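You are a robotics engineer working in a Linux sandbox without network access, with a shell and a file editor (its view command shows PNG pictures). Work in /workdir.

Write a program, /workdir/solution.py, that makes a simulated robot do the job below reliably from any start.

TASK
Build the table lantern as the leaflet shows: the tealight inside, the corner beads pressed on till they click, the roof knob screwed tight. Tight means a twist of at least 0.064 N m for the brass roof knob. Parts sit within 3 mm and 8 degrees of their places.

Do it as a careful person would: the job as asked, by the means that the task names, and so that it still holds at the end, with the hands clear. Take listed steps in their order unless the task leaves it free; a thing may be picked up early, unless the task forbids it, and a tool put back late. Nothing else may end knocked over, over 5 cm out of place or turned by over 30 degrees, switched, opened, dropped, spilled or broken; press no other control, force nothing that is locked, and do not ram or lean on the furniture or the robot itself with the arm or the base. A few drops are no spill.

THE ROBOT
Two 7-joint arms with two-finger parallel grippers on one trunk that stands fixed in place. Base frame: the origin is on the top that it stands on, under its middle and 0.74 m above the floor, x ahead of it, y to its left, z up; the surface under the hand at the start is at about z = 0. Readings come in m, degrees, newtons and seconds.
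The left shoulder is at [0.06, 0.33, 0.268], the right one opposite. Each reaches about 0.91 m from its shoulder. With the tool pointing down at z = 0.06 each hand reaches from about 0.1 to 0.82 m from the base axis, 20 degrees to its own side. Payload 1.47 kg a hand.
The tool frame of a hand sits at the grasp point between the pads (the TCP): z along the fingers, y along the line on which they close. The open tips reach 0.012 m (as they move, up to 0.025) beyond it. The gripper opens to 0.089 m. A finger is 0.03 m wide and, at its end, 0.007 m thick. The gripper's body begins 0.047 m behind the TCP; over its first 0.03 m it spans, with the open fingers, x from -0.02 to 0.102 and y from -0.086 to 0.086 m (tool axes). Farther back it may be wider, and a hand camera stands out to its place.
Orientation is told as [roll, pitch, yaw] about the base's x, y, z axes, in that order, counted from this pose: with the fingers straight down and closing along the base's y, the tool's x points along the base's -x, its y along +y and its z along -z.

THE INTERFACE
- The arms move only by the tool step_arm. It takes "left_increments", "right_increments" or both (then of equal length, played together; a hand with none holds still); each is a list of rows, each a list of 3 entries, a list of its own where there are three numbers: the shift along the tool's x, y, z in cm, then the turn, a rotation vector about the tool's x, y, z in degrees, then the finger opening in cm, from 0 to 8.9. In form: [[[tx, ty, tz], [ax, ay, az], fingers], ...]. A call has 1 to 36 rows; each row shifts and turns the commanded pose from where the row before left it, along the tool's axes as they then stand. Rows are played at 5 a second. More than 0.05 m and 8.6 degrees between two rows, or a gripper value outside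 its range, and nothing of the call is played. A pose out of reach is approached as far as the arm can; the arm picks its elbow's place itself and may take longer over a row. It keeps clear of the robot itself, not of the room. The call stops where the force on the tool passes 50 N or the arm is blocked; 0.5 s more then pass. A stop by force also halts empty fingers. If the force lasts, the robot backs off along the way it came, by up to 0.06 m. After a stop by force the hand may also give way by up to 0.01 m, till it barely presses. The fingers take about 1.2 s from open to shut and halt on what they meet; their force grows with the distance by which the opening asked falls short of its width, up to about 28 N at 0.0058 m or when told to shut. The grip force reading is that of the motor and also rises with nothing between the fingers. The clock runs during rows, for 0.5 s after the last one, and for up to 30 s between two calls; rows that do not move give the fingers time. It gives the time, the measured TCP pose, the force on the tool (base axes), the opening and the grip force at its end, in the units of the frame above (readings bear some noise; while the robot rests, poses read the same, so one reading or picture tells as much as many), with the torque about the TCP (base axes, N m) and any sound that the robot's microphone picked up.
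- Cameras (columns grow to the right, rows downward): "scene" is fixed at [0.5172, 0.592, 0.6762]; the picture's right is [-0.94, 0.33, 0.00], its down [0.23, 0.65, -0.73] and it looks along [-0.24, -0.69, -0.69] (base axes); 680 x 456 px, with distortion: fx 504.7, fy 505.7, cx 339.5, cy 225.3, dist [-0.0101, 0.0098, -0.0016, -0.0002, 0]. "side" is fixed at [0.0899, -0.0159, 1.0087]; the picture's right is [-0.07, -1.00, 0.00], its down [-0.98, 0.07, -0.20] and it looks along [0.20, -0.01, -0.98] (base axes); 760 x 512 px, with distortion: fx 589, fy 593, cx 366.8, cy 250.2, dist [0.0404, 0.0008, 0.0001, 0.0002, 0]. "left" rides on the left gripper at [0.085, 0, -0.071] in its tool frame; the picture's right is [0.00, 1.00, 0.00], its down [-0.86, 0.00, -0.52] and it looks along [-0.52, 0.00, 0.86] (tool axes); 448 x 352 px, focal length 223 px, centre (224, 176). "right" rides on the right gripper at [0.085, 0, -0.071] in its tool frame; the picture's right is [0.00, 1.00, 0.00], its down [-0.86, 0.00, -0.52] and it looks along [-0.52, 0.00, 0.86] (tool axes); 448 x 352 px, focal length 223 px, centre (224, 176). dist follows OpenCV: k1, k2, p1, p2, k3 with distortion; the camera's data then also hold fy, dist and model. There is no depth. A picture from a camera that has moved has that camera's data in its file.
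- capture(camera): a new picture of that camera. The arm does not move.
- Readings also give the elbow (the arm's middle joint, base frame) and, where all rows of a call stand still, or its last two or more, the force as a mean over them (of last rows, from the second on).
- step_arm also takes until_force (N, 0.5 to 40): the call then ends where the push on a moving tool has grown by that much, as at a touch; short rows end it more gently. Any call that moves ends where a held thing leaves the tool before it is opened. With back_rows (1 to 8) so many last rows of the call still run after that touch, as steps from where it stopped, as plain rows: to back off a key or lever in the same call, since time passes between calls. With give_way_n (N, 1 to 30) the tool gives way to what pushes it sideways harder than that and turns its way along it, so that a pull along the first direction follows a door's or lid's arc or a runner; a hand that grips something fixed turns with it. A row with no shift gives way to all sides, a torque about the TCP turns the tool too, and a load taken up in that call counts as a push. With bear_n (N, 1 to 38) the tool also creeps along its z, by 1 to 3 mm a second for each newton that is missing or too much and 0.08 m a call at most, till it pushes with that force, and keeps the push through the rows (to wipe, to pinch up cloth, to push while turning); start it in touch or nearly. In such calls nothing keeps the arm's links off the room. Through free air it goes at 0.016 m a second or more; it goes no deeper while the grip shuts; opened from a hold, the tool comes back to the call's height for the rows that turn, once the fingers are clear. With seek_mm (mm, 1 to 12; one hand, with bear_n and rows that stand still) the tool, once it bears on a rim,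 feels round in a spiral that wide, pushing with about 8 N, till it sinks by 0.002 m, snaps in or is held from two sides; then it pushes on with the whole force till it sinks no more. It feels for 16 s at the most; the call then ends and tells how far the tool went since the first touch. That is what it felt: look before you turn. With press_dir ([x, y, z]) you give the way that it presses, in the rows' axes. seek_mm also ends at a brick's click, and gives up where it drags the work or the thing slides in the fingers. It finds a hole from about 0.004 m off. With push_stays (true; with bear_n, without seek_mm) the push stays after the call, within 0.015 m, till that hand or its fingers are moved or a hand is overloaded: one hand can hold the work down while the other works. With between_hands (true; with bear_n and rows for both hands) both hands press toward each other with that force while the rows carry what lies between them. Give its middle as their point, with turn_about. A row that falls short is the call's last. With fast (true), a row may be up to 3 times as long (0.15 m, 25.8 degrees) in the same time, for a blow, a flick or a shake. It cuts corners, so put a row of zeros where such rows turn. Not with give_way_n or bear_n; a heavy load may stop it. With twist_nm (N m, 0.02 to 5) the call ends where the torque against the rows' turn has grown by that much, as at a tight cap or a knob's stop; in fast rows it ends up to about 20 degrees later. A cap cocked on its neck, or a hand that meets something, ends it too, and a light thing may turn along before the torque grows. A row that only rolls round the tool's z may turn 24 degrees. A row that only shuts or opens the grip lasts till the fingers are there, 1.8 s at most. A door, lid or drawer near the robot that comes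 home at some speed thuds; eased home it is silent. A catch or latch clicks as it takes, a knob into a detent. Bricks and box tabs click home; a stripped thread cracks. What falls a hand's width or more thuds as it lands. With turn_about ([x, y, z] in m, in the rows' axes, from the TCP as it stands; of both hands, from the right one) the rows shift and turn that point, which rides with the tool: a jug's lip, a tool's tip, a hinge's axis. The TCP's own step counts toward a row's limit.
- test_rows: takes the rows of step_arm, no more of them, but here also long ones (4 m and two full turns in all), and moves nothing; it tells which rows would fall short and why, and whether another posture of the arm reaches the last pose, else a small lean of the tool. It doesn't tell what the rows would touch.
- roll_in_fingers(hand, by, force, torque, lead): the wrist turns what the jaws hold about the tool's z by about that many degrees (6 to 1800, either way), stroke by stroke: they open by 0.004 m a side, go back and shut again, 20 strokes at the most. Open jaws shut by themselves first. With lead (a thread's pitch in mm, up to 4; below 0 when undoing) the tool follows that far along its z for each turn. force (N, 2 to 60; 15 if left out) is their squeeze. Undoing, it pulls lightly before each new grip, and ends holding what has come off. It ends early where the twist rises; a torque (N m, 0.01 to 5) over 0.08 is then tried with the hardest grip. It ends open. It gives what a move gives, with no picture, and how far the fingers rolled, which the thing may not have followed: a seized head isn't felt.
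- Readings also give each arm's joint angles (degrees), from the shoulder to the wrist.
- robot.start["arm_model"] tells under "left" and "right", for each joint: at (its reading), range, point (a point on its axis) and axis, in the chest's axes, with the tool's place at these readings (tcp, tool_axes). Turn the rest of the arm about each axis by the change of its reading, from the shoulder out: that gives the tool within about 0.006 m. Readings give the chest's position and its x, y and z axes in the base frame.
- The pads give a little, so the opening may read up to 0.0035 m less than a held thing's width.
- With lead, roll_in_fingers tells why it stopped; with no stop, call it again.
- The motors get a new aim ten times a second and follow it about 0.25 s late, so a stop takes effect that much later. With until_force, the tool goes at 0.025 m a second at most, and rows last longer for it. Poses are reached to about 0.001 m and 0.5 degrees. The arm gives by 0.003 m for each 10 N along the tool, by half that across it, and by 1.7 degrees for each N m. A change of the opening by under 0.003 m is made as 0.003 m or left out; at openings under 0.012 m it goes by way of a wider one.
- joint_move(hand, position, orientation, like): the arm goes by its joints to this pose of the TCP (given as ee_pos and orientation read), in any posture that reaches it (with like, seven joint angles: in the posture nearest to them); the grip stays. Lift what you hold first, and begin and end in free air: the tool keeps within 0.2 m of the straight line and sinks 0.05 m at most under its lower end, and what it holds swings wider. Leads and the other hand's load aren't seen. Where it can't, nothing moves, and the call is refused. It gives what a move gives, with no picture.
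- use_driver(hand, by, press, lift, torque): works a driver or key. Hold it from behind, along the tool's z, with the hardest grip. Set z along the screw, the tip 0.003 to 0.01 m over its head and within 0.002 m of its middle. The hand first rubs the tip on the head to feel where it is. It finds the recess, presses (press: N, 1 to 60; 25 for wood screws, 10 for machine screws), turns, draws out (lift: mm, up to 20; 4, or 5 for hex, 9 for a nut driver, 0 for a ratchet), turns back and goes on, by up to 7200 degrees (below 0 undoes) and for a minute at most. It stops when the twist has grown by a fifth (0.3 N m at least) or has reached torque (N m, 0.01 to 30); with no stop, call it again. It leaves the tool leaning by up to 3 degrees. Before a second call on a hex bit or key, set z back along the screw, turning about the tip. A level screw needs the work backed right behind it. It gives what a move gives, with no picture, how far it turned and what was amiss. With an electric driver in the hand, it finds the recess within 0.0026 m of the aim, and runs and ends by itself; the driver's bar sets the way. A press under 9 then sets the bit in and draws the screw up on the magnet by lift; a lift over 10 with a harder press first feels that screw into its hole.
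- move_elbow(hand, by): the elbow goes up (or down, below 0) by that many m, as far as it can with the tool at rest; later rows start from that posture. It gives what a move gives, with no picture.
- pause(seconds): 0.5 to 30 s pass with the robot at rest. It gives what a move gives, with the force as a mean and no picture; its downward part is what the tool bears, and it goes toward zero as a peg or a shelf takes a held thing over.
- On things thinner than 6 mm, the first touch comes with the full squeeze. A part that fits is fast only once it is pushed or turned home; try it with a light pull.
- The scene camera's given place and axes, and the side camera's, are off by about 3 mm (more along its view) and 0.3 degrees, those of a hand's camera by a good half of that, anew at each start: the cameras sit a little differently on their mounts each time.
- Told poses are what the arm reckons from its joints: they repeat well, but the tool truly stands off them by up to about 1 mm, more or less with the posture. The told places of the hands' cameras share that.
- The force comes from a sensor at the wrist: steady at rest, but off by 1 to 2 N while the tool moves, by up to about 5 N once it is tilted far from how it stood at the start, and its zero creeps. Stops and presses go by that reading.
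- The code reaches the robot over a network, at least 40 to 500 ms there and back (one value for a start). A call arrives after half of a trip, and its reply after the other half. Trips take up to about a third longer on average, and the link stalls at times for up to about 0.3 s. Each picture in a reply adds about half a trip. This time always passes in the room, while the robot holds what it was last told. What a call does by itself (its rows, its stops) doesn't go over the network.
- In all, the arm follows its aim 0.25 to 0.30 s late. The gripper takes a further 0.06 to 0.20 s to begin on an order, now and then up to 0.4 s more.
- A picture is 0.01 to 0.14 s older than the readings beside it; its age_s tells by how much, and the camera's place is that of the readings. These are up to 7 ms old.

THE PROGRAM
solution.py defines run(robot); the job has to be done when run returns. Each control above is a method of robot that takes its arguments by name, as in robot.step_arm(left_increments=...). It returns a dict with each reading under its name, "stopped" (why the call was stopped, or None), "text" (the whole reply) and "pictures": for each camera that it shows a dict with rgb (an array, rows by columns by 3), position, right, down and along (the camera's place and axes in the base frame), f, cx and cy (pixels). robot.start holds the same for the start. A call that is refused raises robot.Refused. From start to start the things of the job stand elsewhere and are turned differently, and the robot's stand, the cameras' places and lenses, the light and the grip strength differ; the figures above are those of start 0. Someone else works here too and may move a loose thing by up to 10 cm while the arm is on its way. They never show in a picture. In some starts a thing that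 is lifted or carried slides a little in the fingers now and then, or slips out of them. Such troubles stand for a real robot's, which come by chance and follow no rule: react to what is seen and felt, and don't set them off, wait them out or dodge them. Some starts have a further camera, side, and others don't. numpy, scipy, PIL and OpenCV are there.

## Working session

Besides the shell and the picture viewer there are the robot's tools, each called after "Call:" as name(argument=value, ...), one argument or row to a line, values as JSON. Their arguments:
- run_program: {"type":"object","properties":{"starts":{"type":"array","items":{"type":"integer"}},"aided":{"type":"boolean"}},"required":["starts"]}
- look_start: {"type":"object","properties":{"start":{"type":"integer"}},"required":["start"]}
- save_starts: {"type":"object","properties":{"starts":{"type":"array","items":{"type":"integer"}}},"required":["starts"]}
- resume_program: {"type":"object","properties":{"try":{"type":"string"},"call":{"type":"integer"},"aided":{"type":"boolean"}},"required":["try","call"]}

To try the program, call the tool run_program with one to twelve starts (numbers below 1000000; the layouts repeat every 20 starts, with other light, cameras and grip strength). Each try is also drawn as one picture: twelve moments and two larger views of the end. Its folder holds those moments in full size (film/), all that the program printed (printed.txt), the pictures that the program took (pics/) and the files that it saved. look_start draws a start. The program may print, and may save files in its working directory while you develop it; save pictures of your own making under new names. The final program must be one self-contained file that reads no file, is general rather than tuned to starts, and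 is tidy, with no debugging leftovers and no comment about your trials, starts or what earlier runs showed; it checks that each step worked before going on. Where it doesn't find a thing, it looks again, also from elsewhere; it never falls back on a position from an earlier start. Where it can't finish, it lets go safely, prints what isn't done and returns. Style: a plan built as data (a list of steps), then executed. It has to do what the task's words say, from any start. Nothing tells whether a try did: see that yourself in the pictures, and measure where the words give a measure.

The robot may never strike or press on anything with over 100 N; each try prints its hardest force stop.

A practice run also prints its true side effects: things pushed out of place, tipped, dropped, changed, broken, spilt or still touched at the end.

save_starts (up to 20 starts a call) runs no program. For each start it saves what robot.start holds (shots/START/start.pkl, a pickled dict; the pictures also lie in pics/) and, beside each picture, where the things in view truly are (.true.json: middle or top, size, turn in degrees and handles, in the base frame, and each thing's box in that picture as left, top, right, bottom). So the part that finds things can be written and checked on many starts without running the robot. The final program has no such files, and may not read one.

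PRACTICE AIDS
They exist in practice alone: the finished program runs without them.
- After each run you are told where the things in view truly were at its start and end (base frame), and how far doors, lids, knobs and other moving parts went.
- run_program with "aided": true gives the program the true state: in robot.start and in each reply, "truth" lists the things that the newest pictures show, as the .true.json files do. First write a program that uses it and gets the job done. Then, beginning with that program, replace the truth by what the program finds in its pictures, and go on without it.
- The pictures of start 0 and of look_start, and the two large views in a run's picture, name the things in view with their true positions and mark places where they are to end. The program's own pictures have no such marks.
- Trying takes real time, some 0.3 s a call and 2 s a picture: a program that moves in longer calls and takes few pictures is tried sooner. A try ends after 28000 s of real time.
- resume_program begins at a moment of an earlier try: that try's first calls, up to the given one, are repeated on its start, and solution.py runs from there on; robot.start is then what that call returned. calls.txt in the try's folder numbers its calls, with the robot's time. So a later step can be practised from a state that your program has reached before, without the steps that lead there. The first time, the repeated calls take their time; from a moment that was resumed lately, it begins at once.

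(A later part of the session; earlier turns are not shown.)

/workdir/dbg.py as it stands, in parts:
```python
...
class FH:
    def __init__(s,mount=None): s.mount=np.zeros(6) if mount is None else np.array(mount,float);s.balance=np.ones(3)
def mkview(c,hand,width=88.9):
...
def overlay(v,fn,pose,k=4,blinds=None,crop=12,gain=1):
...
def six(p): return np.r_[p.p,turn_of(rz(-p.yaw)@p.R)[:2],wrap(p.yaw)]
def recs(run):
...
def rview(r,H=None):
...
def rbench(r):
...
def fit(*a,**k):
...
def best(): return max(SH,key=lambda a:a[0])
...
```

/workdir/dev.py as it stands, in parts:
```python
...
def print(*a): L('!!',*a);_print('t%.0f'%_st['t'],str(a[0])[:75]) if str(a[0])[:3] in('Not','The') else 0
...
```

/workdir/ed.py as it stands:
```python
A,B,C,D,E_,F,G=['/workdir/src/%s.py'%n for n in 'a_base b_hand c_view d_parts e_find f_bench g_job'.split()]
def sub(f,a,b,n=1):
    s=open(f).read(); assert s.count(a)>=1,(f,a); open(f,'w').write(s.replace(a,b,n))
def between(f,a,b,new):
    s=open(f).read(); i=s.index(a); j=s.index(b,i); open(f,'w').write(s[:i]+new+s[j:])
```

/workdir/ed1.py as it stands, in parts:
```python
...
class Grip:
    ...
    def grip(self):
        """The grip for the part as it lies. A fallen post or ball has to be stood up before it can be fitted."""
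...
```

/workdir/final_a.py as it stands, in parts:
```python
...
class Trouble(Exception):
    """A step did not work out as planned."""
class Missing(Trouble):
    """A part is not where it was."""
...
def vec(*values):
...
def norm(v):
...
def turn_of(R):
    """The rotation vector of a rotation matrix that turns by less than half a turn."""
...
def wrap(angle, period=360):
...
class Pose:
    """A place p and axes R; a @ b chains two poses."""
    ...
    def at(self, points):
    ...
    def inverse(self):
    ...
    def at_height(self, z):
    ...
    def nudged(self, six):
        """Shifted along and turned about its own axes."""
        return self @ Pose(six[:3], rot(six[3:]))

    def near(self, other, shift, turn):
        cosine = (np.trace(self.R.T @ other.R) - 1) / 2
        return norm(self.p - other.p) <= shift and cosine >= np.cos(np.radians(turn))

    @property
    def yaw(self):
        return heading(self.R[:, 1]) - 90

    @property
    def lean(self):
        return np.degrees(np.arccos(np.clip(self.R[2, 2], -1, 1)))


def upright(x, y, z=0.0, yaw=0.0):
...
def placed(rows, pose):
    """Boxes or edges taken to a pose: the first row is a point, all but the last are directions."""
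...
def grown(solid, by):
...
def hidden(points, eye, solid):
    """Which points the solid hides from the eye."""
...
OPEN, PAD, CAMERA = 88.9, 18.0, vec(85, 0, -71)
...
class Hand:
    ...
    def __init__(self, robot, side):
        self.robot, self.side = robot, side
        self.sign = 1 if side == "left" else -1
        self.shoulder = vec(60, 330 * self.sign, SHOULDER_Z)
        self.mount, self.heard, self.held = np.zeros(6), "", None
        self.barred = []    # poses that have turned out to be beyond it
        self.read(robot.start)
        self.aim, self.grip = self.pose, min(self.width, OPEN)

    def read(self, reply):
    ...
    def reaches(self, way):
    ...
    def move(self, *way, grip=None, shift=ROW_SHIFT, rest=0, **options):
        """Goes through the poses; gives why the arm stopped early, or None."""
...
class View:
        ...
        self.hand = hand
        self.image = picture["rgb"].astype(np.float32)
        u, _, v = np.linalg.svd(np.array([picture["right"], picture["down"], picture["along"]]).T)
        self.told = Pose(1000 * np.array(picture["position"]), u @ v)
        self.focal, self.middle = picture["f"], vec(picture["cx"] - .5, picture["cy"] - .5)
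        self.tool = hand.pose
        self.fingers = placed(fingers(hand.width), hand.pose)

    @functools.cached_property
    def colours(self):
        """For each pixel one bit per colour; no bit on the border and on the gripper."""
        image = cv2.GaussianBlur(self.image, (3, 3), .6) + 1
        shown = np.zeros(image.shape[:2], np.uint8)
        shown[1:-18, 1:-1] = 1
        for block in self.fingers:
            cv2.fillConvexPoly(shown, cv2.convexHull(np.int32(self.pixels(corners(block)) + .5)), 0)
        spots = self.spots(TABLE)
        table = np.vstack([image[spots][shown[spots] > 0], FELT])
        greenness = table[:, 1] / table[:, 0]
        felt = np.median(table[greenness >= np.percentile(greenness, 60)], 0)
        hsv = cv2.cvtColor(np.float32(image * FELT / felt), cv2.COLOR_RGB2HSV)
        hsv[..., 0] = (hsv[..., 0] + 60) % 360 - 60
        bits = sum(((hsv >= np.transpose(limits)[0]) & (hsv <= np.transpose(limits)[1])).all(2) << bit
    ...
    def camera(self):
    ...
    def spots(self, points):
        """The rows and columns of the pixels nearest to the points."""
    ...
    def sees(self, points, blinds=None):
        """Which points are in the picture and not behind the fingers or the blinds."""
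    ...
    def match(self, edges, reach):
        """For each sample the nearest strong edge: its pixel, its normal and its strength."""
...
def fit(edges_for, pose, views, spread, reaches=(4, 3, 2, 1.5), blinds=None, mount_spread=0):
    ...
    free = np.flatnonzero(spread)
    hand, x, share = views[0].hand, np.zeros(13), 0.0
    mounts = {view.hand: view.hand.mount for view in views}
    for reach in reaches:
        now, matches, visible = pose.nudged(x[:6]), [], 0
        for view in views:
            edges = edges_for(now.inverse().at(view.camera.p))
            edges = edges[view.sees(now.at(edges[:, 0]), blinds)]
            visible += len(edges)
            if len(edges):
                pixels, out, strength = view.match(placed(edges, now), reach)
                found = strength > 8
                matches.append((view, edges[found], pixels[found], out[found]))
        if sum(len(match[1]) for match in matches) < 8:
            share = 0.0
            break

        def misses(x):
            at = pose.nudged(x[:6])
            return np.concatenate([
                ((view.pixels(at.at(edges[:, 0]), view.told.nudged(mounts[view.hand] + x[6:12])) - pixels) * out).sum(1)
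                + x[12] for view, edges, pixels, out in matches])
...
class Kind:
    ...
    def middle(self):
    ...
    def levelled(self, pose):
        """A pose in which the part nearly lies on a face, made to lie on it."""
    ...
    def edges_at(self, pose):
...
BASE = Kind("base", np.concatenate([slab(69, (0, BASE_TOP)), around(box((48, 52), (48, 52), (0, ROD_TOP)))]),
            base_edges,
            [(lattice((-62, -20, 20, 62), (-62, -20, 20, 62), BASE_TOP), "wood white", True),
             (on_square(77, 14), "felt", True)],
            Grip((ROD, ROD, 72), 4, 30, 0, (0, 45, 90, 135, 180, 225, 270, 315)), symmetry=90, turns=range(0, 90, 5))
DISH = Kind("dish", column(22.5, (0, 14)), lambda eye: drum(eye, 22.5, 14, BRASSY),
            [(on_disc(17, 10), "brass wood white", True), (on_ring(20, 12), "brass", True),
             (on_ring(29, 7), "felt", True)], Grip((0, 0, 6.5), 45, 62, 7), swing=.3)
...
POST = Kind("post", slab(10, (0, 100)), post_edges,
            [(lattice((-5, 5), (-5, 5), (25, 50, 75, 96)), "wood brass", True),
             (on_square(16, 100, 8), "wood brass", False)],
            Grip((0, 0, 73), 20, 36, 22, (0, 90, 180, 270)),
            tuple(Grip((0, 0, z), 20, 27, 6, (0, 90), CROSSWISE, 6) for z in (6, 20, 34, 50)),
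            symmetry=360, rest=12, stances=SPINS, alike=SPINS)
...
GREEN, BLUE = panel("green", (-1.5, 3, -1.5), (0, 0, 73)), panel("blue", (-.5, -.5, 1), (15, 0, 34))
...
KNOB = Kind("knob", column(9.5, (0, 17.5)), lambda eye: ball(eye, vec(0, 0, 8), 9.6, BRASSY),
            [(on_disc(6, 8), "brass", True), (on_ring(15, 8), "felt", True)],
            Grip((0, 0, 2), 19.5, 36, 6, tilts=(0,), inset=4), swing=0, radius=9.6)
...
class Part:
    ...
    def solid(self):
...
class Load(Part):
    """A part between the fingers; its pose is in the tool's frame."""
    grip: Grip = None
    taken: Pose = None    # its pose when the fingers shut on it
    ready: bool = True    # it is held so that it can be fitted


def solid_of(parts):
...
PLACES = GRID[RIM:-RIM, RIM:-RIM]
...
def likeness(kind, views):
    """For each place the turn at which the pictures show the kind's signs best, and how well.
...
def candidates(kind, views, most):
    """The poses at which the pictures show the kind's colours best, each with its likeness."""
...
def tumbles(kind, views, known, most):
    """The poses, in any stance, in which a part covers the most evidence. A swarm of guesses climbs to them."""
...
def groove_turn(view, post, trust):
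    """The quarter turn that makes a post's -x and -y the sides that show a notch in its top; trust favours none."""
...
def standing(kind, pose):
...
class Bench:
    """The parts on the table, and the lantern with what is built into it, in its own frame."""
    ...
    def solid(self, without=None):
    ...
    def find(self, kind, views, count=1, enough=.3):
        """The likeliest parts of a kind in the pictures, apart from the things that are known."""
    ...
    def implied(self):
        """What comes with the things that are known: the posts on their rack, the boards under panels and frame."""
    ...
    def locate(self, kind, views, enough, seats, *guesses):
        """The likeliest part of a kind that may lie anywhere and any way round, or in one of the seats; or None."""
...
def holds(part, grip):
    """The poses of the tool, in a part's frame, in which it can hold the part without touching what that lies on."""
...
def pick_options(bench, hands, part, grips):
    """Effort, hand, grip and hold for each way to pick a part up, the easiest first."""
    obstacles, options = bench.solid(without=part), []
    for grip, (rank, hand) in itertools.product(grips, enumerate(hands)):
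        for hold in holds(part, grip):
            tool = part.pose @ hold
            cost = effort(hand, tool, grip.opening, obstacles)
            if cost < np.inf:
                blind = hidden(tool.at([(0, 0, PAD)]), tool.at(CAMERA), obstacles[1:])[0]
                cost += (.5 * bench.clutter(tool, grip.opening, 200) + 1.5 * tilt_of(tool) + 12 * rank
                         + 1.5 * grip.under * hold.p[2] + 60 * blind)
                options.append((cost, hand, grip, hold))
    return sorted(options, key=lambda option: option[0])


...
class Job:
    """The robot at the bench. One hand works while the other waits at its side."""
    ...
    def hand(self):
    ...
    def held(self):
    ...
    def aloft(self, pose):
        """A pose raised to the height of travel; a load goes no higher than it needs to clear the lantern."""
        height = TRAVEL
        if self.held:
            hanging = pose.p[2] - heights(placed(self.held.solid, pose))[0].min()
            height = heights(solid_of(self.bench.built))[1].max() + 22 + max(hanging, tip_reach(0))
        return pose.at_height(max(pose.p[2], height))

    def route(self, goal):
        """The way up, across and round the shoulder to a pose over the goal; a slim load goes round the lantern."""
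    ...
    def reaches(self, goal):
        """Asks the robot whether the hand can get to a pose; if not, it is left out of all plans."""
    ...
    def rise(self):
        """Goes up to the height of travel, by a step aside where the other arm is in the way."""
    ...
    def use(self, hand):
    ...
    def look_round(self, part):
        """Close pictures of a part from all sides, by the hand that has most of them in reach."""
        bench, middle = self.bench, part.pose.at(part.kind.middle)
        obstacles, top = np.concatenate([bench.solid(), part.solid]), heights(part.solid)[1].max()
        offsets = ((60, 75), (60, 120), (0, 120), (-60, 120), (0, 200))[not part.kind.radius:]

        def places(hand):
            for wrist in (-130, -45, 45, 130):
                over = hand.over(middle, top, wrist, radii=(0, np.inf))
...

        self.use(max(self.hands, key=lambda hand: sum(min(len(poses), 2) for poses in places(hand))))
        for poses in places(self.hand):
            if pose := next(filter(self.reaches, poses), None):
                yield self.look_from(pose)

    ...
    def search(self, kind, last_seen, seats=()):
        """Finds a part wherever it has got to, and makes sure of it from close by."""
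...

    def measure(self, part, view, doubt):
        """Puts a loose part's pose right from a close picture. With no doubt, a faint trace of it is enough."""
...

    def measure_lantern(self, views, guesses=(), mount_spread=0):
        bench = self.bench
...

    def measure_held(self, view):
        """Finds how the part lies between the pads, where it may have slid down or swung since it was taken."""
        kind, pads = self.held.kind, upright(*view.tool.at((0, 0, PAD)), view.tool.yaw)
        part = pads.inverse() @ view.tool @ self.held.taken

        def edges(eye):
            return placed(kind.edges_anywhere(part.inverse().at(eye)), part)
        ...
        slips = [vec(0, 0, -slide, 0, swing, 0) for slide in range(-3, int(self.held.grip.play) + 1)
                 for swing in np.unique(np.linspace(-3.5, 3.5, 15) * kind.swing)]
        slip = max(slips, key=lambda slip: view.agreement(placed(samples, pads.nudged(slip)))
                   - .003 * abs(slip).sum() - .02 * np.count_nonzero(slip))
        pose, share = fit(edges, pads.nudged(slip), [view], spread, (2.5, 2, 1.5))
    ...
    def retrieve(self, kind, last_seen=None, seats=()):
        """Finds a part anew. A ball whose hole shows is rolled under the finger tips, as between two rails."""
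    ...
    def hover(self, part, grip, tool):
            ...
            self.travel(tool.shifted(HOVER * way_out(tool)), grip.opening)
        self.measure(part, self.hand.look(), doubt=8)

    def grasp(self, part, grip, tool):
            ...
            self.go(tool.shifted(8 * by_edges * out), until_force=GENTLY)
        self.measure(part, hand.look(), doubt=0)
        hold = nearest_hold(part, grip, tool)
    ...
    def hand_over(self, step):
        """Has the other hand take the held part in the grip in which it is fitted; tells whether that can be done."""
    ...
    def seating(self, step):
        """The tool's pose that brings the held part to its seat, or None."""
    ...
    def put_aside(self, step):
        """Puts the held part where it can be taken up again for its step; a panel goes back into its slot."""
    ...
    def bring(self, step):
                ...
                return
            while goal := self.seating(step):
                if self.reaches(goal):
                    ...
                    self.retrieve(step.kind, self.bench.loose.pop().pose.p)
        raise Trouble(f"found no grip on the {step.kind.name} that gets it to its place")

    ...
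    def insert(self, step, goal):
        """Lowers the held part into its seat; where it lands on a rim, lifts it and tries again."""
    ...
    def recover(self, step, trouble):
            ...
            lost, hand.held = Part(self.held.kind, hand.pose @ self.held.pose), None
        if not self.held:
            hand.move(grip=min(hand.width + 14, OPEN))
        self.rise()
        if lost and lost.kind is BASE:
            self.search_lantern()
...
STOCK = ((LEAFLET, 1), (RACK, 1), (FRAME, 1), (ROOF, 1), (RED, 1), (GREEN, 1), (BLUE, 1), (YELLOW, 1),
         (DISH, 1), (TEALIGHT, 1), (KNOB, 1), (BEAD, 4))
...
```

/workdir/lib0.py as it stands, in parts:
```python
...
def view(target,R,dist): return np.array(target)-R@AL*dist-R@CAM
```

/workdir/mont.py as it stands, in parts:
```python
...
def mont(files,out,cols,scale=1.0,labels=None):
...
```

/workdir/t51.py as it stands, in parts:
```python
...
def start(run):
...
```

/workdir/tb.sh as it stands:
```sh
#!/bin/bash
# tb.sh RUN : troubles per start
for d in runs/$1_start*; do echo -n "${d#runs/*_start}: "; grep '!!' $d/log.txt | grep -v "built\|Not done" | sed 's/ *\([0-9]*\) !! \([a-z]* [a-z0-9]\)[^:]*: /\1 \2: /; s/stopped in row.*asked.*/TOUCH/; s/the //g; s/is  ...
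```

View /workdir/v/a.png

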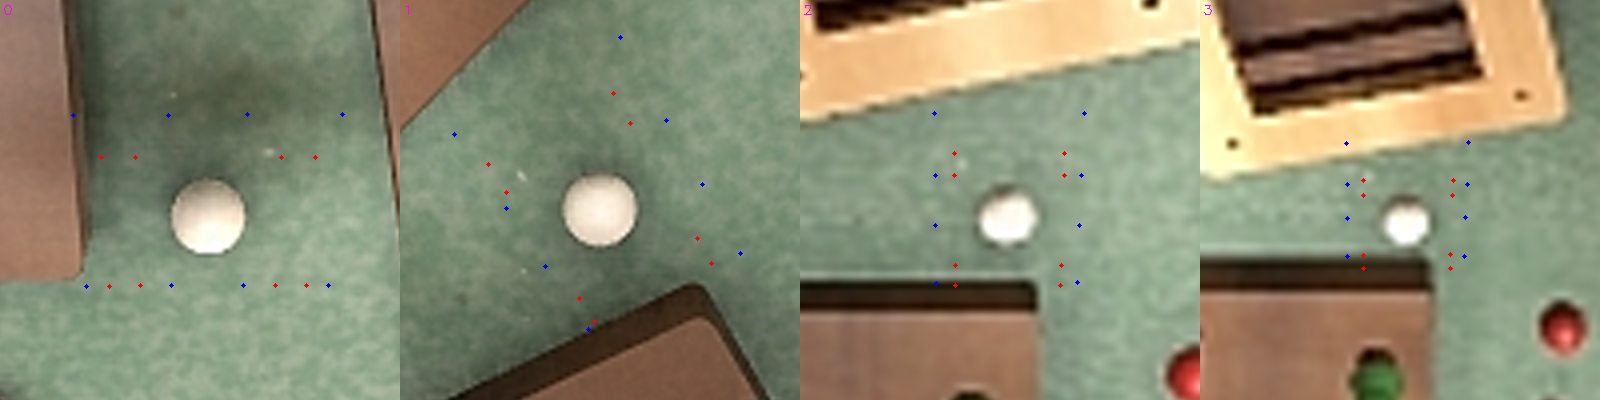

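```bash
cd /workdir; cat > e18.py <<'E'
from ed import *
between(G,'    def measure(self, part, view, doubt):','    def measure_lantern(','''    def measure(self, part, view, trust):
        """Puts a loose part's pose right from a close picture.

        A trusted pose gives way only to a clearly better one, and a faint trace of the part bears it out.
        """
        kind, askew, blinds = part.kind, part.pose.lean > 0, grown(self.bench.solid(without=part)[1:], -.6)
        edges = kind.edges_at(part.pose)
        shifts, turns = ((0,), kind.stances[:1]) if askew else ((-8, -4, 0, 4, 8), kind.stances)
        spread = (1, 1, 1, .5, .5, .5) if askew else (3, 3, .2, kind.lean, .3, 4)
        pose, share = max((fit(edges, part.pose.nudged((x, y, 0, *turn)), [view], spread, (5, 3, 2, 1.5), blinds)
                           for x in shifts for y in shifts for turn in turns),
                          key=lambda result: result[1] + trust * result[0].near(part.pose, 4, 8))
        if share < .4:
            if (share > .2 and trust) or hidden(part.pose.at(kind.body), view.camera.p, blinds).mean() > .6:
                return
            raise Missing(part)
        if kind is POST and pose.inverse().at(view.camera.p)[2] > 150:
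            pose = pose @ upright(0, 0, 0, groove_turn(view, pose, trust))
        part.pose = kind.levelled(pose) if askew else standing(kind, pose).at_height(part.pose.p[2])

''')
sub(G,'doubt=8)','trust=0)');sub(G,'doubt=0)','trust=.15)')
E
python e18.py; cat > t68.py <<'E'
# regression of hover+last look: replays both with the current code, compares the last look with a narrow one
from dbg import *
import sys,re
n=0
for d in sorted(sum((glob.glob(f'runs/{r}_*') for r in sys.argv[1].split(',')),[])):
    R=recs(d[5:]);Ls=open(d+'/log.txt').read().split('\n');prev='';T=0
    for q,l in enumerate(Ls):
        if ' choose' in l: prev='c'
        if m:=re.search(r' look (\d+)',l): i=int(m[1])
        if (m:=re.search(r"part (.*) \[(.*)\] share (\S+)",l)):
            if prev=='c': prev='h';continue
            if prev!='h': continue
            prev='';r=R[i];j=Job.__new__(Job);v=rview(r);v.hand.held=None;j.hands=[v.hand];j.bench,_=rbench(r)
            c=[p for p in j.bench.loose if p.kind.name==m[1]]
            if not c: continue
            p=min(c,key=lambda p:norm((p.pose.p-v.tool.p)[:2]));p0=p.pose
            SH.clear();t=time.process_time()
            try: j.measure(p,v,.15);ok=True
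            except Missing: ok=False
            T=max(T,time.process_time()-t);n+=1
            o=np.array(m[2].split(),float);new=six(p0.inverse()@p.pose)[[0,1,5]]
            if ok==('FAIL' in l) or norm((o-new)[:2])>1.0 or (p.kind.symmetry and abs(wrap(o[2]-new[2]))>3):
                nx=[x for x in Ls[q+1:] if ' held ' in x or '!!' in x][:1]
                print(d[5:],i,m[1],'old',o,m[3],'FAIL' in l,'new',new,'%.2f'%best()[0],not ok,'|',nx and ' '.join(nx[0].split()[1:11]),flush=True)
print('n',n,'cpu',T)
E
export OMP_NUM_THREADS=1; (timeout 570 python t68.py 046 > o1.txt & timeout 570 python t68.py 044 > o2.txt; wait); cat o1.txt o2.txt
```

```text
046_start135 53 blue panel old [ 0.52 -1.85 -3.21] 0.84 False new [ 0.6  -3.03 -4.01] 0.96 False | held [ 0.81 0.12 -0.44 0.04 0.05 0.16] share 0.97
n 217 cpu 1.597076622000003
044_start109 26 dish old [0.71 0.06 0.  ] 0.45 False new [-0.99  1.08  0.  ] 0.85 False | held [-0.59 0.12 -0.83 0. 0.07 -0. ] share 0.95
044_start116 46 green panel old [ 0.15 -0.22 -0.3 ] 0.66 False new [-0.59  9.48  2.66] 0.86 False | held [-0.06 -0.12 -0.98 0.05 0.28 0.17] share 0.92 (first
044_start119 82 knob old [-0.49  0.13  0.  ] 0.50 False new [-0.68 -1.03  0.  ] 0.61 False | held [ 0.25 -0.07 0.46 0. -0. 0. ] share
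044_start126 43 blue panel old [0.12 0.8  1.25] 0.77 False new [ 0.35 -1.06 -0.06] 0.91 False | held [ 0.25 -0.49 1.14 -0.22 0.71 -0.02] share 0.86
n 218 cpu 1.6626090779999885
```

```bash
cd /workdir && cat > t69.py <<'E'
from dbg import *
import sys
ims=[]
for a in sys.argv[1:]:
    d,i,name=a.split(':');r=recs(d)[int(i)];j=Job.__new__(Job);v=rview(r);v.hand.held=None;j.hands=[v.hand];j.bench,_=rbench(r)
    p=min([p for p in j.bench.loose if p.kind.name.startswith(name)],key=lambda p:norm((p.pose.p-v.tool.p)[:2]));p0=p.pose;SH.clear()
    try: j.measure(p,v,.15)
    except Missing: pass
    a=max((x for x in SH if x[1].near(p0,4,8)),key=lambda x:x[0])
    for s,q in (a,best()): print('%.2f'%s,six(p0.inverse()@q));ims.append(overlay(v,p.kind.edges_at(p0),q,3,crop=25))
mont(ims,'v/a.png',6,1,None)
E
python t69.py 044_start116:46:green 044_start126:43:blue 046_start135:53:blue
```

```text
0.66 [ 0.06 -0.37  0.05 -3.18  0.01 -0.28]
0.86 [-0.59  9.48  0.27  4.03 -0.72  2.66]
0.91 [ 0.35 -1.06 -0.06 -3.15 -0.35 -0.06]
0.91 [ 0.35 -1.06 -0.06 -3.15 -0.35 -0.06]
0.96 [ 0.6  -3.03 -0.04 -2.81 -0.3  -4.01]
0.96 [ 0.6  -3.03 -0.04 -2.81 -0.3  -4.01]
```

View /workdir/v/a.png

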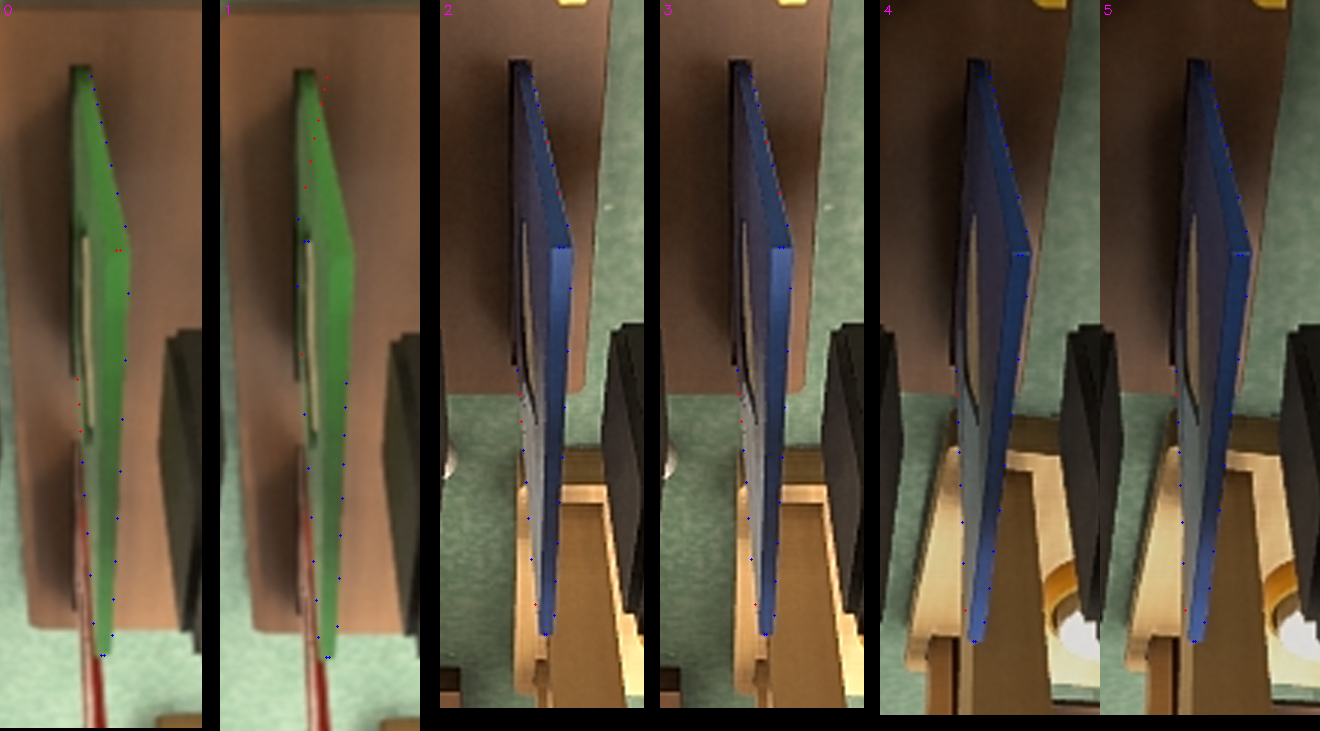

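```bash
cd /workdir && python - <<'E'
from ed import *
sub(G,'trust=.15)','trust=.3)');sub(G,'groove_turn(view, pose, trust))','groove_turn(view, pose, trust / 2))')
E
for r in 040 041 042 043 044 046; do ./tb.sh $r 11 | grep ';' | cut -c1-330; done; for d in runs/047*; do echo -n "${d#runs/}: "; grep -v "is built" $d/printed.txt | cut -c1-70 | head -4 | tr '\n' ';'; echo; done
```

```text
72: 212 dish i: dish gone;
73: 814 bead 4: bead is out of reach;
75: 844 bead 4: bead is out of reach;
76: 824 roof o: roof gone;
77: 576 frame o: frame SLIP;716 frame o: frame is nowhere to be seen;
78: 143 dish i: dish gone;
80: 539 frame o: frame SLIP;634 bead 1: bead SLIP;850 bead 4: TOUCH;876 bead 4: TOUCH;904 bead 4: TOUCH;931 bead 4: TOUCH;961 bead 4: TOUCH;988 bead 4: TOUCH;1017 bead 4: TOUCH;1043 bead 4: TOUCH;
82: 764 bead 1: bead gone;
84: 640 red p: red panel is out of reach;688 red p: moving lantern does not bring it within;
104: 536 red p: red panel is out of reach;761 bead 3: bead is out of reach;881 bead 4: bead is out of reach;920 bead 4: moving lantern does not bring it withi;
77: 513 green p: green panel does not go in;640 green p: green panel does not go in;769 green p: green panel does not go in;896 green p: TOUCH;904 green p: TOUCH;913 green p: TOUCH;922 green p: TOUCH;997 green p: green panel does not go in;1003 green p: arm fell short;1006 green p: arm fell short;1009 let g: arm fell short;
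83: 78 calibrate t: base gone;762 bead 3: bead gone;975 bead 3: bead is nowhere to be seen;
84: 91 calibrate t: base gone;814 bead 3: bead is out of reach;950 bead 4: bead is out of reach;995 bead 4: moving lantern does not bring it withi;
85: 700 bead 2: TOUCH;864 bead 4: bead gone;930 bead 4: bead is out of reach;1082 bead 4: bead does not go in;1407 bead 4: bead does not go in;
86: 81 calibrate t: base gone;
87: 909 roof o: roof gone;993 roof o: roof SLIP;1082 roof o: roof SLIP;
88: 739 bead 3: bead gone;886 bead 4: bead is out of reach;
91: 178 tealight i: tealight gone;268 tealight i: tealight SLIP;941 roof o: roof does not go in;
101: 133 dish i: dish gone;289 tealight i: tealight gone;
105: 248 tealight i: tealight gone;775 bead 2: TOUCH;981 knob s: knob SLIP;
124: 537 red p: red panel is out of reach;924 knob s: knob gone;
93: 594 bead 1: bead gone;
95: 1230 roof o: roof SLIP;
96: 212 tealight i: tealight gone;959 bead 4: bead gone;1061 bead 4: bead gone;
99: 90 calibrate t: base gone;945 knob s: knob is out of reach;
100: 418 blue p: blue panel gone;745 bead 2: bead gone;
102: 1024 knob s: knob gone;
106: 743 bead 4: bead SLIP;807 bead 4: bead is out of reach;
107: 949 knob s: knob does not go in;964 knob s: TOUCH;983 knob s: TOUCH;1002 knob s: TOUCH;1022 knob s: TOUCH;1041 knob s: TOUCH;1060 knob s: TOUCH;1079 knob s: TOUCH;1098 knob s: TOUCH;1118 knob s: TOUCH;1122 let g: TOUCH;
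108: 201 tealight i: tealight SLIP;816 bead 4: bead is out of reach;
109: 351 post 1: TOUCH;412 post 1: post gone;
110: 726 bead 4: bead gone;
111: 739 bead 4: bead SLIP;1055 roof o: roof gone;
115: 902 knob s: knob gone;
109: 205 dish i: dish SLIP;777 frame o: frame SLIP;
118: 784 bead 3: bead does not go in;
122: 211 dish i: dish SLIP;386 tealight i: tealight SLIP;1162 knob s: knob SLIP;
123: 191 tealight i: tealight gone;774 bead 2: bead SLIP;
128: 750 bead 4: bead is out of reach;
129: 1066 knob s: knob gone;
130: 168 tealight i: tealight gone;
131: 75 calibrate t: base gone;422 post 4: post SLIP;666 red p: red panel is out of reach;
133: 176 tealight i: tealight gone;
134: 197 tealight i: tealight gone;
135: 210 post 1: post SLIP;
137: 156 dish i: TOUCH;177 dish i: dish gone;
047_start139: bead 3 pressed on till it clicks: the bead has left the fingers;
047_start140: post 2 onto its rod: the post has left the fingers;post 2 onto its rod: the post is not where it was;post 2 onto its rod: the post is not where it was;post 2 onto its rod: the post is not where it was;
047_start141: bead 4 pressed on till it clicks: the bead does not go in;
047_start142: dish into the base: the dish has left the fingers;post 2 onto its rod: the post has left the fingers;
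047_start143: dish into the base: the dish is not where it was;dish into the base: the dish is not where it was;dish into the base: the dish is not where it was;dish into the base: the dish is not where it was;
047_start144: red panel between its posts: the red panel is out of reach;knob screwed tight: the knob is not where it was;
047_start145: green panel between its posts: stopped in row 1 (right hand): the forc;green panel between its posts: stopped in row 1 (right hand): the forc;green panel between its posts: stopped in row 1 (right hand): the forc;green panel between its posts: stopped in row 1 (right hand): the forc;
047_start146: 
047_start147: 
047_start148: bead 4 pressed on till it clicks: the bead is out of reach;
047_start149: calibrate the hands' cameras: the base is not where it was;bead 4 pressed on till it clicks: the bead is out of reach;
047_start150: 
```

```bash
cd /workdir && cat > e19.py <<'E'
from ed import *
sub(D,'''    ready: bool = True    # it is held so that it can be fitted
''','''    ready: bool = True    # it is held so that it can be fitted
    troubles: int = 0     # how often its step has gone wrong since it was taken
''')
sub(G,'''        """Finds how the part lies between the pads, where it may have slid down or swung since it was taken."""
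''','''        """Finds how the part lies between the pads, where it may have slid down or swung since it was taken.

        Once it has given trouble, it may also have been taken off its middle.
        """
''')
sub(G,'''                 for swing in np.unique(np.linspace(-3.5, 3.5, 15) * kind.swing)]
''','''                 for swing in np.unique(np.linspace(-3.5, 3.5, 15) * kind.swing)]
        slips += [vec(shift, 0, 0, 0, 0, 0) for shift in np.linspace(-9, 9, 37) if self.held.troubles]
''')
between(G,'''            while goal := self.seating(step):''','''        raise Trouble(f"found no grip on''','''            held, promising = self.held, self.held.troubles < 2
            while promising and (goal := self.seating(step)):
                if self.reaches(goal):
                    return self.insert(step, goal)
            if not (promising and held.grip in held.kind.spares and self.hand_over(step)):
                self.put_aside(step)
                if not (promising and held.ready):
                    self.retrieve(step.kind, self.bench.loose.pop().pose.p)
''')
sub(G,'''        if not self.held:
            hand.move(grip=min(hand.width + 14, OPEN))
        self.rise()
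        if lost and''','''        if self.held:
            self.held.troubles += not (lost and lost.kind is BASE)
        else:
            hand.move(grip=min(hand.width + 14, OPEN))
        self.rise()
        if lost and''')
E
python e19.py; cat > t70.py <<'E'
from dbg import *
m=[1.58,-0.83,1.29,-0.21,-0.16,-0.14]
F=sorted((f for f in glob.glob('runs/047_start145/pics/*.png') if '/000_' not in f),key=lambda f:int(f.split('/')[-1].split('_')[0]))
hold=list(holds(Part(GREEN,Pose()),GREEN.grip))[0];ims=[]
for i in (47,49,50,51,68):
  for tr in (0,1):
    j=Job.__new__(Job);v=mkview(F[i],FH(m),3);j.hands=[v.hand];v.hand.held=Load(GREEN,hold.inverse(),None,GREEN.grip,hold.inverse(),True,tr)
    SH.clear();j.measure_held(v);P=Pose((0,0,18));d=P.inverse()@j.held.pose@hold@P
    print(i,tr,d.p,turn_of(d.R),'%.2f'%SH[-1][0]);ims.append(overlay(v,GREEN.edges_anywhere,v.tool@j.held.pose,4,crop=14)[:700])
mont(ims,'v/a.png',10,1,None)
E
python t70.py
```

```text
47 0 [ 0.05 -0.83  0.74] [ 0.24  4.62 -0.03] 0.72
47 1 [ 5.8  -0.71  0.46] [ 0.32 -0.33  0.11] 0.91
49 0 [ 0.13 -0.76  0.7 ] [0.34 5.1  0.02] 0.71
49 1 [ 5.75 -0.66  0.36] [0.33 0.25 0.08] 0.92
50 0 [-0.05 -0.84 -0.12] [0.26 6.66 0.01] 0.74
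50 1 [ 7.47 -0.62 -0.45] [0.31 0.15 0.13] 0.72
51 0 [-0.06 -0.72 -0.68] [ 0.23  7.56 -0.09] 0.72
51 1 [-0.06 -0.72 -0.68] [ 0.23  7.56 -0.09] 0.72
68 0 [ 0.88 -0.71  6.37] [ 0.3   0.65 -0.31] 0.47
68 1 [ 0.88 -0.71  6.37] [ 0.3   0.65 -0.31] 0.47
```

View /workdir/v/a.png

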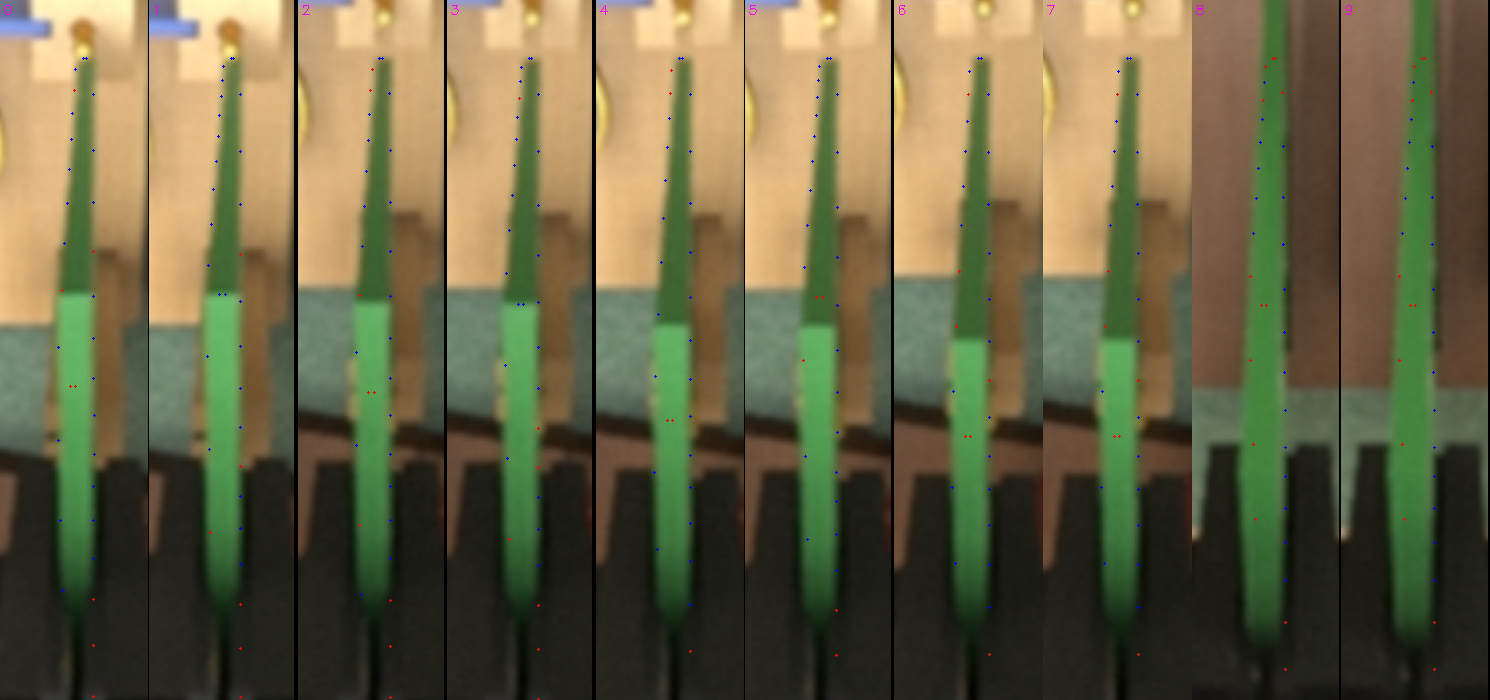

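```bash
cd /workdir && cat > e20.py <<'E'
from ed import *
between(G,'''        slips = [vec(0, 0, -slide, 0, swing, 0) for slide''','''        slip = max(slips''','''        shifts = [(0, 0, -slide) for slide in range(-3, int(self.held.grip.play) + 1)]
        shifts += [(aside, 0, 0) for aside in range(-9, 10) if self.held.troubles]
        slips = [vec(*shift, 0, swing, 0) for shift in shifts
                 for swing in np.unique(np.linspace(-3.5, 3.5, 15) * kind.swing)]
''')
E
python e20.py; python t70.py; for r in 042 043 044 046 048; do for d in runs/${r}_start*; do grep "lantern \[.*share.*\]" $d/log.txt | grep -v FAIL | head -2 | sed 's/.*share \([0-9.]*\).*/\1/' ; done; done | sort -n | tr '\n' ' '
```

```text
47 0 [ 0.05 -0.83  0.74] [ 0.24  4.62 -0.03] 0.72
47 1 [ 5.81 -0.71  0.43] [ 0.31 -0.31  0.1 ] 0.92
49 0 [ 0.13 -0.76  0.7 ] [0.34 5.1  0.02] 0.71
49 1 [ 5.78 -0.66  0.3 ] [0.32 0.27 0.07] 0.92
50 0 [-0.05 -0.84 -0.12] [0.26 6.66 0.01] 0.74
50 1 [ 5.59 -0.67 -0.24] [0.31 1.68 0.14] 0.95
51 0 [-0.06 -0.72 -0.68] [ 0.23  7.56 -0.09] 0.72
51 1 [ 5.53 -0.55 -0.62] [ 0.27  2.49 -0.  ] 0.92
68 0 [ 0.88 -0.71  6.37] [ 0.3   0.65 -0.31] 0.47
68 1 [ 0.88 -0.71  6.37] [ 0.3   0.65 -0.31] 0.47
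0.52 0.77 0.84 0.88 0.88 0.89 0.89 0.89 0.89 0.90 0.90 0.90 0.90 0.90 0.91 0.91 0.91 0.91 0.91 0.91 0.91 0.91 0.91 0.91 0.91 0.91 0.91 0.91 0.91 0.91 0.91 0.91 0.91 0.91 0.92 0.92 0.92 0.92 0.92 0.92 0.92 0.92 0.92 0.92 0.92 0.92 0.92 0.92 0.92 0.92 0.92 0.92 0.93 0.93 0.93 0.93 0.93 0.93 0.93 0.93 0.93 0.93 0.93 0.93 0.93 0.93 0.93 0.93 0.94 0.94 0.94 0.94 0.94 0.94 0.94 0.95 0.95 0.95 0.95 0.95 0.95 0.95 0.95 0.95 0.95 0.95 0.95 0.96 0.96 0.96 0.96 0.96 0.96 0.96 0.96 0.96 0.96 0.96 0.97 0.97 0.97 0.97 
```

```bash
cd /workdir && cp -r src src_tmp && python - <<'E'
from ed import *
sub(C,'''            visible += len(edges)
            if len(edges):
                pixels, out, strength = view.match(placed(edges, now), reach)
                found = strength > 8
''','''            if len(edges):
                pixels, out, strength = view.match(placed(edges, now), reach)
                found = strength > 8
                visible += np.where(found | ~view.washed_out[view.spots(now.at(edges[:, 0]))], 1, .3).sum()
''')
sub(C,'''    @property
    def camera(self):''','''    @functools.cached_property
    def washed_out(self):
        """Which pixels lie where the picture is too bright to show an edge."""
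        return cv2.erode(self.image[..., 0], np.ones((5, 5))) > 240

    @property
    def camera(self):''')
E
cat > t71.py <<'E'
from dbg import *
R=recs('048_start143')
j=Job.__new__(Job);H=FH();V=[rview(R[i],H) for i in (5,6,7,8)];H.held=None;j.hands=[H];j.bench,_=rbench(R[5])
SH.clear();j.measure_lantern(V,mount_spread=1.7);print('cal %.2f'%best()[0],six(j.bench.lantern),H.mount);m=H.mount
for i in (32,54,80,81):
    r=R[i];v=rview(r,FH(m));v.hand.held=None;j.hands=[v.hand];j.bench,_=rbench(r);p=[p for p in j.bench.loose if p.kind is DISH][0];SH.clear()
    try: j.measure(p,v,0)
    except Missing: pass
    print(i,'%.2f'%best()[0],six(best()[1]))
for i in (82,85,131,132,133,134,135):
    r=R[i];v=rview(r,FH(m));j.hands=[v.hand];j.bench,v.hand.held=rbench(r);SH.clear()
    try: j.measure_lantern([v])
    except Missing: pass
    print(i,'%.2f'%best()[0],six(best()[1]))
E
python t71.py
```

```text
cal 0.66 [ 347.79 -104.05    0.04   -0.21   -0.18   -1.13] [-1.63 -0.5   0.65 -0.45  0.06  0.06]
32 0.45 [ 208.29 -202.67   -1.87   -0.      0.     -0.  ]
54 0.37 [ 207.35 -203.12   -1.88    0.     -0.      0.  ]
80 0.38 [ 209.4  -208.98   -1.58   -0.      0.     -0.01]
81 0.93 [ 210.15 -205.16   -1.67   -0.11   -0.05   -0.29]
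82 0.53 [ 348.26 -102.9    -0.92    0.13    0.04   -1.45]
85 0.64 [ 347.81 -103.02   -1.11    0.13    0.13   -1.11]
131 0.65 [ 351.48 -104.63   -0.38   -0.12    0.01   -0.82]
132 0.57 [ 351.64 -105.13   -1.01    0.05   -0.08   -0.68]
133 0.66 [ 351.15 -105.47   -1.11   -0.09    0.01   -0.36]
134 0.55 [ 347.85 -104.13   -1.27   -0.02   -0.04    2.43]
135 0.64 [ 348.2  -103.92   -1.4    -0.1    -0.06    2.36]
```

```bash
cd /workdir && cat t58.py; python - <<'E'
import glob,cv2,numpy as np
r={}
for f in glob.glob('runs/*/pics/000_[lr]*.png')+glob.glob('shots/*/pics/*_[lr]*.png'):
    s=f.split('/')[1].split('start')[-1];im=cv2.imread(f)
    if im is not None: r[s,f[-8:-4]]=np.median(im[...,1])
print(len(r),sorted(((v,k) for k,v in r.items()),reverse=True)[:10])
E
grep " find " runs/048_start143/log.txt | head -14
```

```text
from dbg import *
import sys,collections
out=[]
for d in sorted(glob.glob('runs/%s_*'%sys.argv[1])):
    R=recs(d[5:]);H={s:FH() for s in('left','right')}
    sv=[r for r in R if r['tag'].startswith('find')];cv=[r for r in R if r['tag'].startswith('calib')]
    if len(sv)!=5 or len(cv)!=8: print(d,'skip',len(sv),len(cv));continue
    views=[rview(r,H[r['side']]) for r in sv]
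    b0,_=rbench(cv[0]);old=b0.loose
    after=R[13];M={s:next((r['mount'] for r in R[13:] if r['side']==s),None) for s in H}
    j=Job.__new__(Job);j.bench=b=Bench();b.lantern=b0.lantern;b.views=views;b.loose=[p for p in old if p.kind is LEAFLET];dm=[]
    for k in (0,4):
        h=H[cv[k]['side']];h.held=None;j.hands=[h];SH.clear()
        j.measure_lantern([rview(r,h) for r in cv[k:k+4]],mount_spread=MOUNT_SPREAD)
        m=M[cv[k]['side']];dm.append((round(best()[0],2),None if m is None else abs(h.mount-m).max().round(2)))
    b.loose=[]
    for kind,count in STOCK: b.loose+=b.find(kind,views,count)
    b.loose+=list(b.implied())
    # where the parts were found at the grasp
    res=[]
    for i,r in enumerate(R[13:-1],13):
        if not r['held'] and R[i+1]['held']:
            bb,_=rbench(r);n=R[i+1]['held'][0];c=[p for p in bb.loose if p.kind.name==n]
            if not c: continue
            p=min(c,key=lambda p:norm((p.pose.p-r['tool'][0])[:2]))
            e=[min([norm((q.pose.p-p.pose.p)[:2]) for q in L if q.kind is p.kind]+[999]) for L in (old,b.loose)]
            if min(e)<14: res.append((n.split()[-1],*e))
    out+=res
    print(d[5:],dm,len(old),len(b.loose),'old %.1f/%.1f new %.1f/%.1f'%tuple(f([a[k] for a in res]) for k in (1,2) for f in (np.median,np.max)),max(res,key=lambda a:a[2])[0],flush=True)
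pickle.dump(out,open('t58_%s.pkl'%sys.argv[1],'wb'))
222 [(np.float64(250.0), ('143', 'ight')), (np.float64(197.0), ('5', 'ight')), (np.float64(186.0), ('139', 'left')), (np.float64(183.0), ('64', 'ight')), (np.float64(183.0), ('124', 'ight')), (np.float64(182.0), ('94', 'ight')), (np.float64(182.0), ('66', 'ight')), (np.float64(181.0), ('16', 'ight')), (np.float64(180.0), ('145', 'left')), (np.float64(179.0), ('116', 'ight'))]
    0 == find the parts
   47     find base [[349.0, -104.0, -1.0]]
   47     find leaflet [[537.0, -57.0, -0.0]]
   47     find post rack [[474.0, 99.0, 84.0]]
   47     find frame [[239.0, 79.0, 27.0]]
   47     find roof [[181.0, -450.0, 6.0]]
   47     find red panel [[476.0, -296.0, 92.0]]
   47     find green panel [[477.0, -414.0, 90.0]]
   47     find blue panel [[400.0, -295.0, 92.0]]
   47     find yellow panel [[401.0, -414.0, 89.0]]
   47     find dish []
   47     find tealight [[313.0, -248.0, 0.0]]
   47     find knob []
   47     find bead [[503.0, -36.0, 0.0], [232.0, -63.0, 0.0], [201.0, -306.0, 0.0]]
```

```bash
cd /workdir && rm -r src_tmp && python - <<'E'
from ed import *
sub(B,'''        self.read(robot.start)
''','''        self.dazzled = np.median(robot.start["pictures"][side]["rgb"][..., 1]) > 225    # its camera is overexposed
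        self.read(robot.start)
''')
sub(C,'''        """Which pixels lie where the picture is too bright to show an edge."""
        return cv2.erode(self.image[..., 0], np.ones((5, 5))) > 240
''','''        """Which pixels of an overexposed camera are too bright to show anything."""
        return self.hand.dazzled & (cv2.erode(self.image[..., 0], np.ones((5, 5))) > 240)
''')
sub(F,'''+ 1.5 * grip.under * hold.p[2] + 60 * blind)''','''+ 1.5 * grip.under * hold.p[2] + 60 * blind + 100 * hand.dazzled)''')
sub(G,'''        self.use(max(self.hands, key=lambda hand: sum(min(len(poses), 2) for poses in places(hand))))
''','''        self.use(max(self.hands, key=lambda hand: sum(min(len(poses), 2 - hand.dazzled) for poses in places(hand))))
''')
sub('/workdir/dbg.py',"s.balance=np.ones(3)","s.dazzled=np.False_")
E
cat > t72.py <<'E'
from dbg import *
R=recs('048_start143');H={s:FH() for s in('left','right')};H['right'].dazzled=np.True_
for mode in (0,1):
  def mk(I):
    V=[rview(R[i],H[R[i]['side']]) for i in I]
    for v in V:
        if mode and v.hand.dazzled: v.colours=v.colours*~(cv2.erode(v.image.min(2),np.ones((3,3)))>225)
    return V
  V=mk(range(5));b=Bench();b.views=V;b.lantern=b.find(BASE,V)[0].pose
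  for kind,count in STOCK: b.loose+=b.find(kind,V,count)
  print([(p.kind.name,*p.pose.p[:2].round().astype(int).tolist()) for p in b.loose])
  b.loose=[p for p in b.loose if p.kind not in (DISH,KNOB)];b.loose+=list(b.implied())
  for i in (13,18,23):
    V=mk(range(i,i+5))
    for k in (DISH,KNOB):
      p=b.locate(k,V,.35,());print(i,k.name,p and p.pose.p)
E
python t72.py
```

```text
[('leaflet', 537, -57), ('post rack', 474, 99), ('frame', 239, 79), ('roof', 181, -450), ('red panel', 476, -296), ('green panel', 477, -414), ('blue panel', 400, -295), ('yellow panel', 401, -414), ('tealight', 313, -248), ('bead', 503, -36), ('bead', 232, -63), ('bead', 201, -306)]
13 dish None
13 knob [ 266.72 -492.05    0.23]
18 dish None
18 knob [ 264.64 -490.31   -0.17]
23 dish [ 212.38 -202.73   -0.52]
23 knob [ 265.51 -491.04   -0.22]
[('leaflet', 537, -57), ('post rack', 474, 99), ('frame', 239, 79), ('roof', 181, -450), ('red panel', 476, -296), ('green panel', 477, -414), ('blue panel', 400, -295), ('yellow panel', 401, -414), ('tealight', 214, -204), ('bead', 232, -63), ('bead', 503, -36), ('bead', 201, -307)]
13 dish None
13 knob [ 266.72 -492.05    0.23]
18 dish None
18 knob [ 264.64 -490.31   -0.17]
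23 dish None
23 knob [ 265.51 -491.04   -0.22]
```

```bash
cd /workdir && cat > t73.py <<'E'
from dbg import *
R=recs('048_start143');H={s:FH() for s in('left','right')};H['right'].dazzled=np.True_
b,_=rbench(R[13]);ims=[];T=vec(210,-205,0)
for i in (0,13,18):
    V=[rview(R[k],H[R[k]['side']]) for k in range(i,i+5)];b.views=V
    print(i,[(p.p[:2].round().tolist(),round(float(s),2)) for p,s in candidates(DISH,V,5)])
    y,s=likeness(DISH,V);print('  at truth',s[np.linalg.norm(PLACES-T,axis=2)<8].max(),'tumbles',[p.p.round().tolist() for p in tumbles(DISH,V,grown(b.solid()[1:],2),5)])
    print('  ',[(v.hand is H['right'],round(fit(DISH.edges,Pose(T),[v],(3,3,0,0,0,0))[1],2)) for v in V])
    for v in V:
        c=v.pixels(T).astype(int)
        if v.sees(T[None])[0]: ims.append(cv2.resize(v.image[max(0,c[1]-30):c[1]+30,max(0,c[0]-30):c[0]+30,::-1].astype(np.uint8),None,fx=3,fy=3))
mont(ims,'v/a.png',9,1,None)
E
python t73.py
```

```text
0 [([202.0, -425.0], 0.33), ([153.0, -431.0], 0.31), ([213.0, -199.0], 0.26), ([204.0, -479.0], 0.26), ([519.0, 213.0], 0.25)]
  at truth 0.26041666 tumbles [[476.0, -368.0, 170.0], [473.0, -371.0, 154.0], [485.0, -378.0, 145.0], [388.0, -508.0, 192.0], [478.0, -381.0, 131.0]]
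   [(False, 0.0), (False, np.float64(0.75)), (True, np.float64(0.88)), (True, 0.0), (True, 0.0)]
13 [([203.0, -427.0], 0.35), ([498.0, 53.0], 0.23), ([529.0, 211.0], 0.23), ([154.0, -434.0], 0.23), ([206.0, -477.0], 0.22)]
  at truth 0.203125 tumbles [[325.0, -466.0, 187.0], [234.0, -191.0, 168.0], [204.0, -360.0, 182.0], [335.0, -466.0, 172.0], [192.0, -388.0, 169.0]]
   [(False, 0.0), (False, np.float64(0.7)), (True, np.float64(0.98)), (True, 0.0), (True, 0.0)]
18 [([212.0, -199.0], 0.5), ([176.0, -422.0], 0.25), ([202.0, -424.0], 0.23), ([507.0, 211.0], 0.23), ([206.0, -476.0], 0.23)]
  at truth 0.50130206 tumbles [[398.0, -479.0, 232.0], [400.0, -485.0, 211.0], [408.0, -487.0, 186.0], [388.0, -476.0, 179.0], [418.0, -497.0, 176.0]]
   [(True, np.float64(0.88)), (True, np.float64(0.45)), (True, 0.0), (False, 0.0), (False, 0.0)]
```

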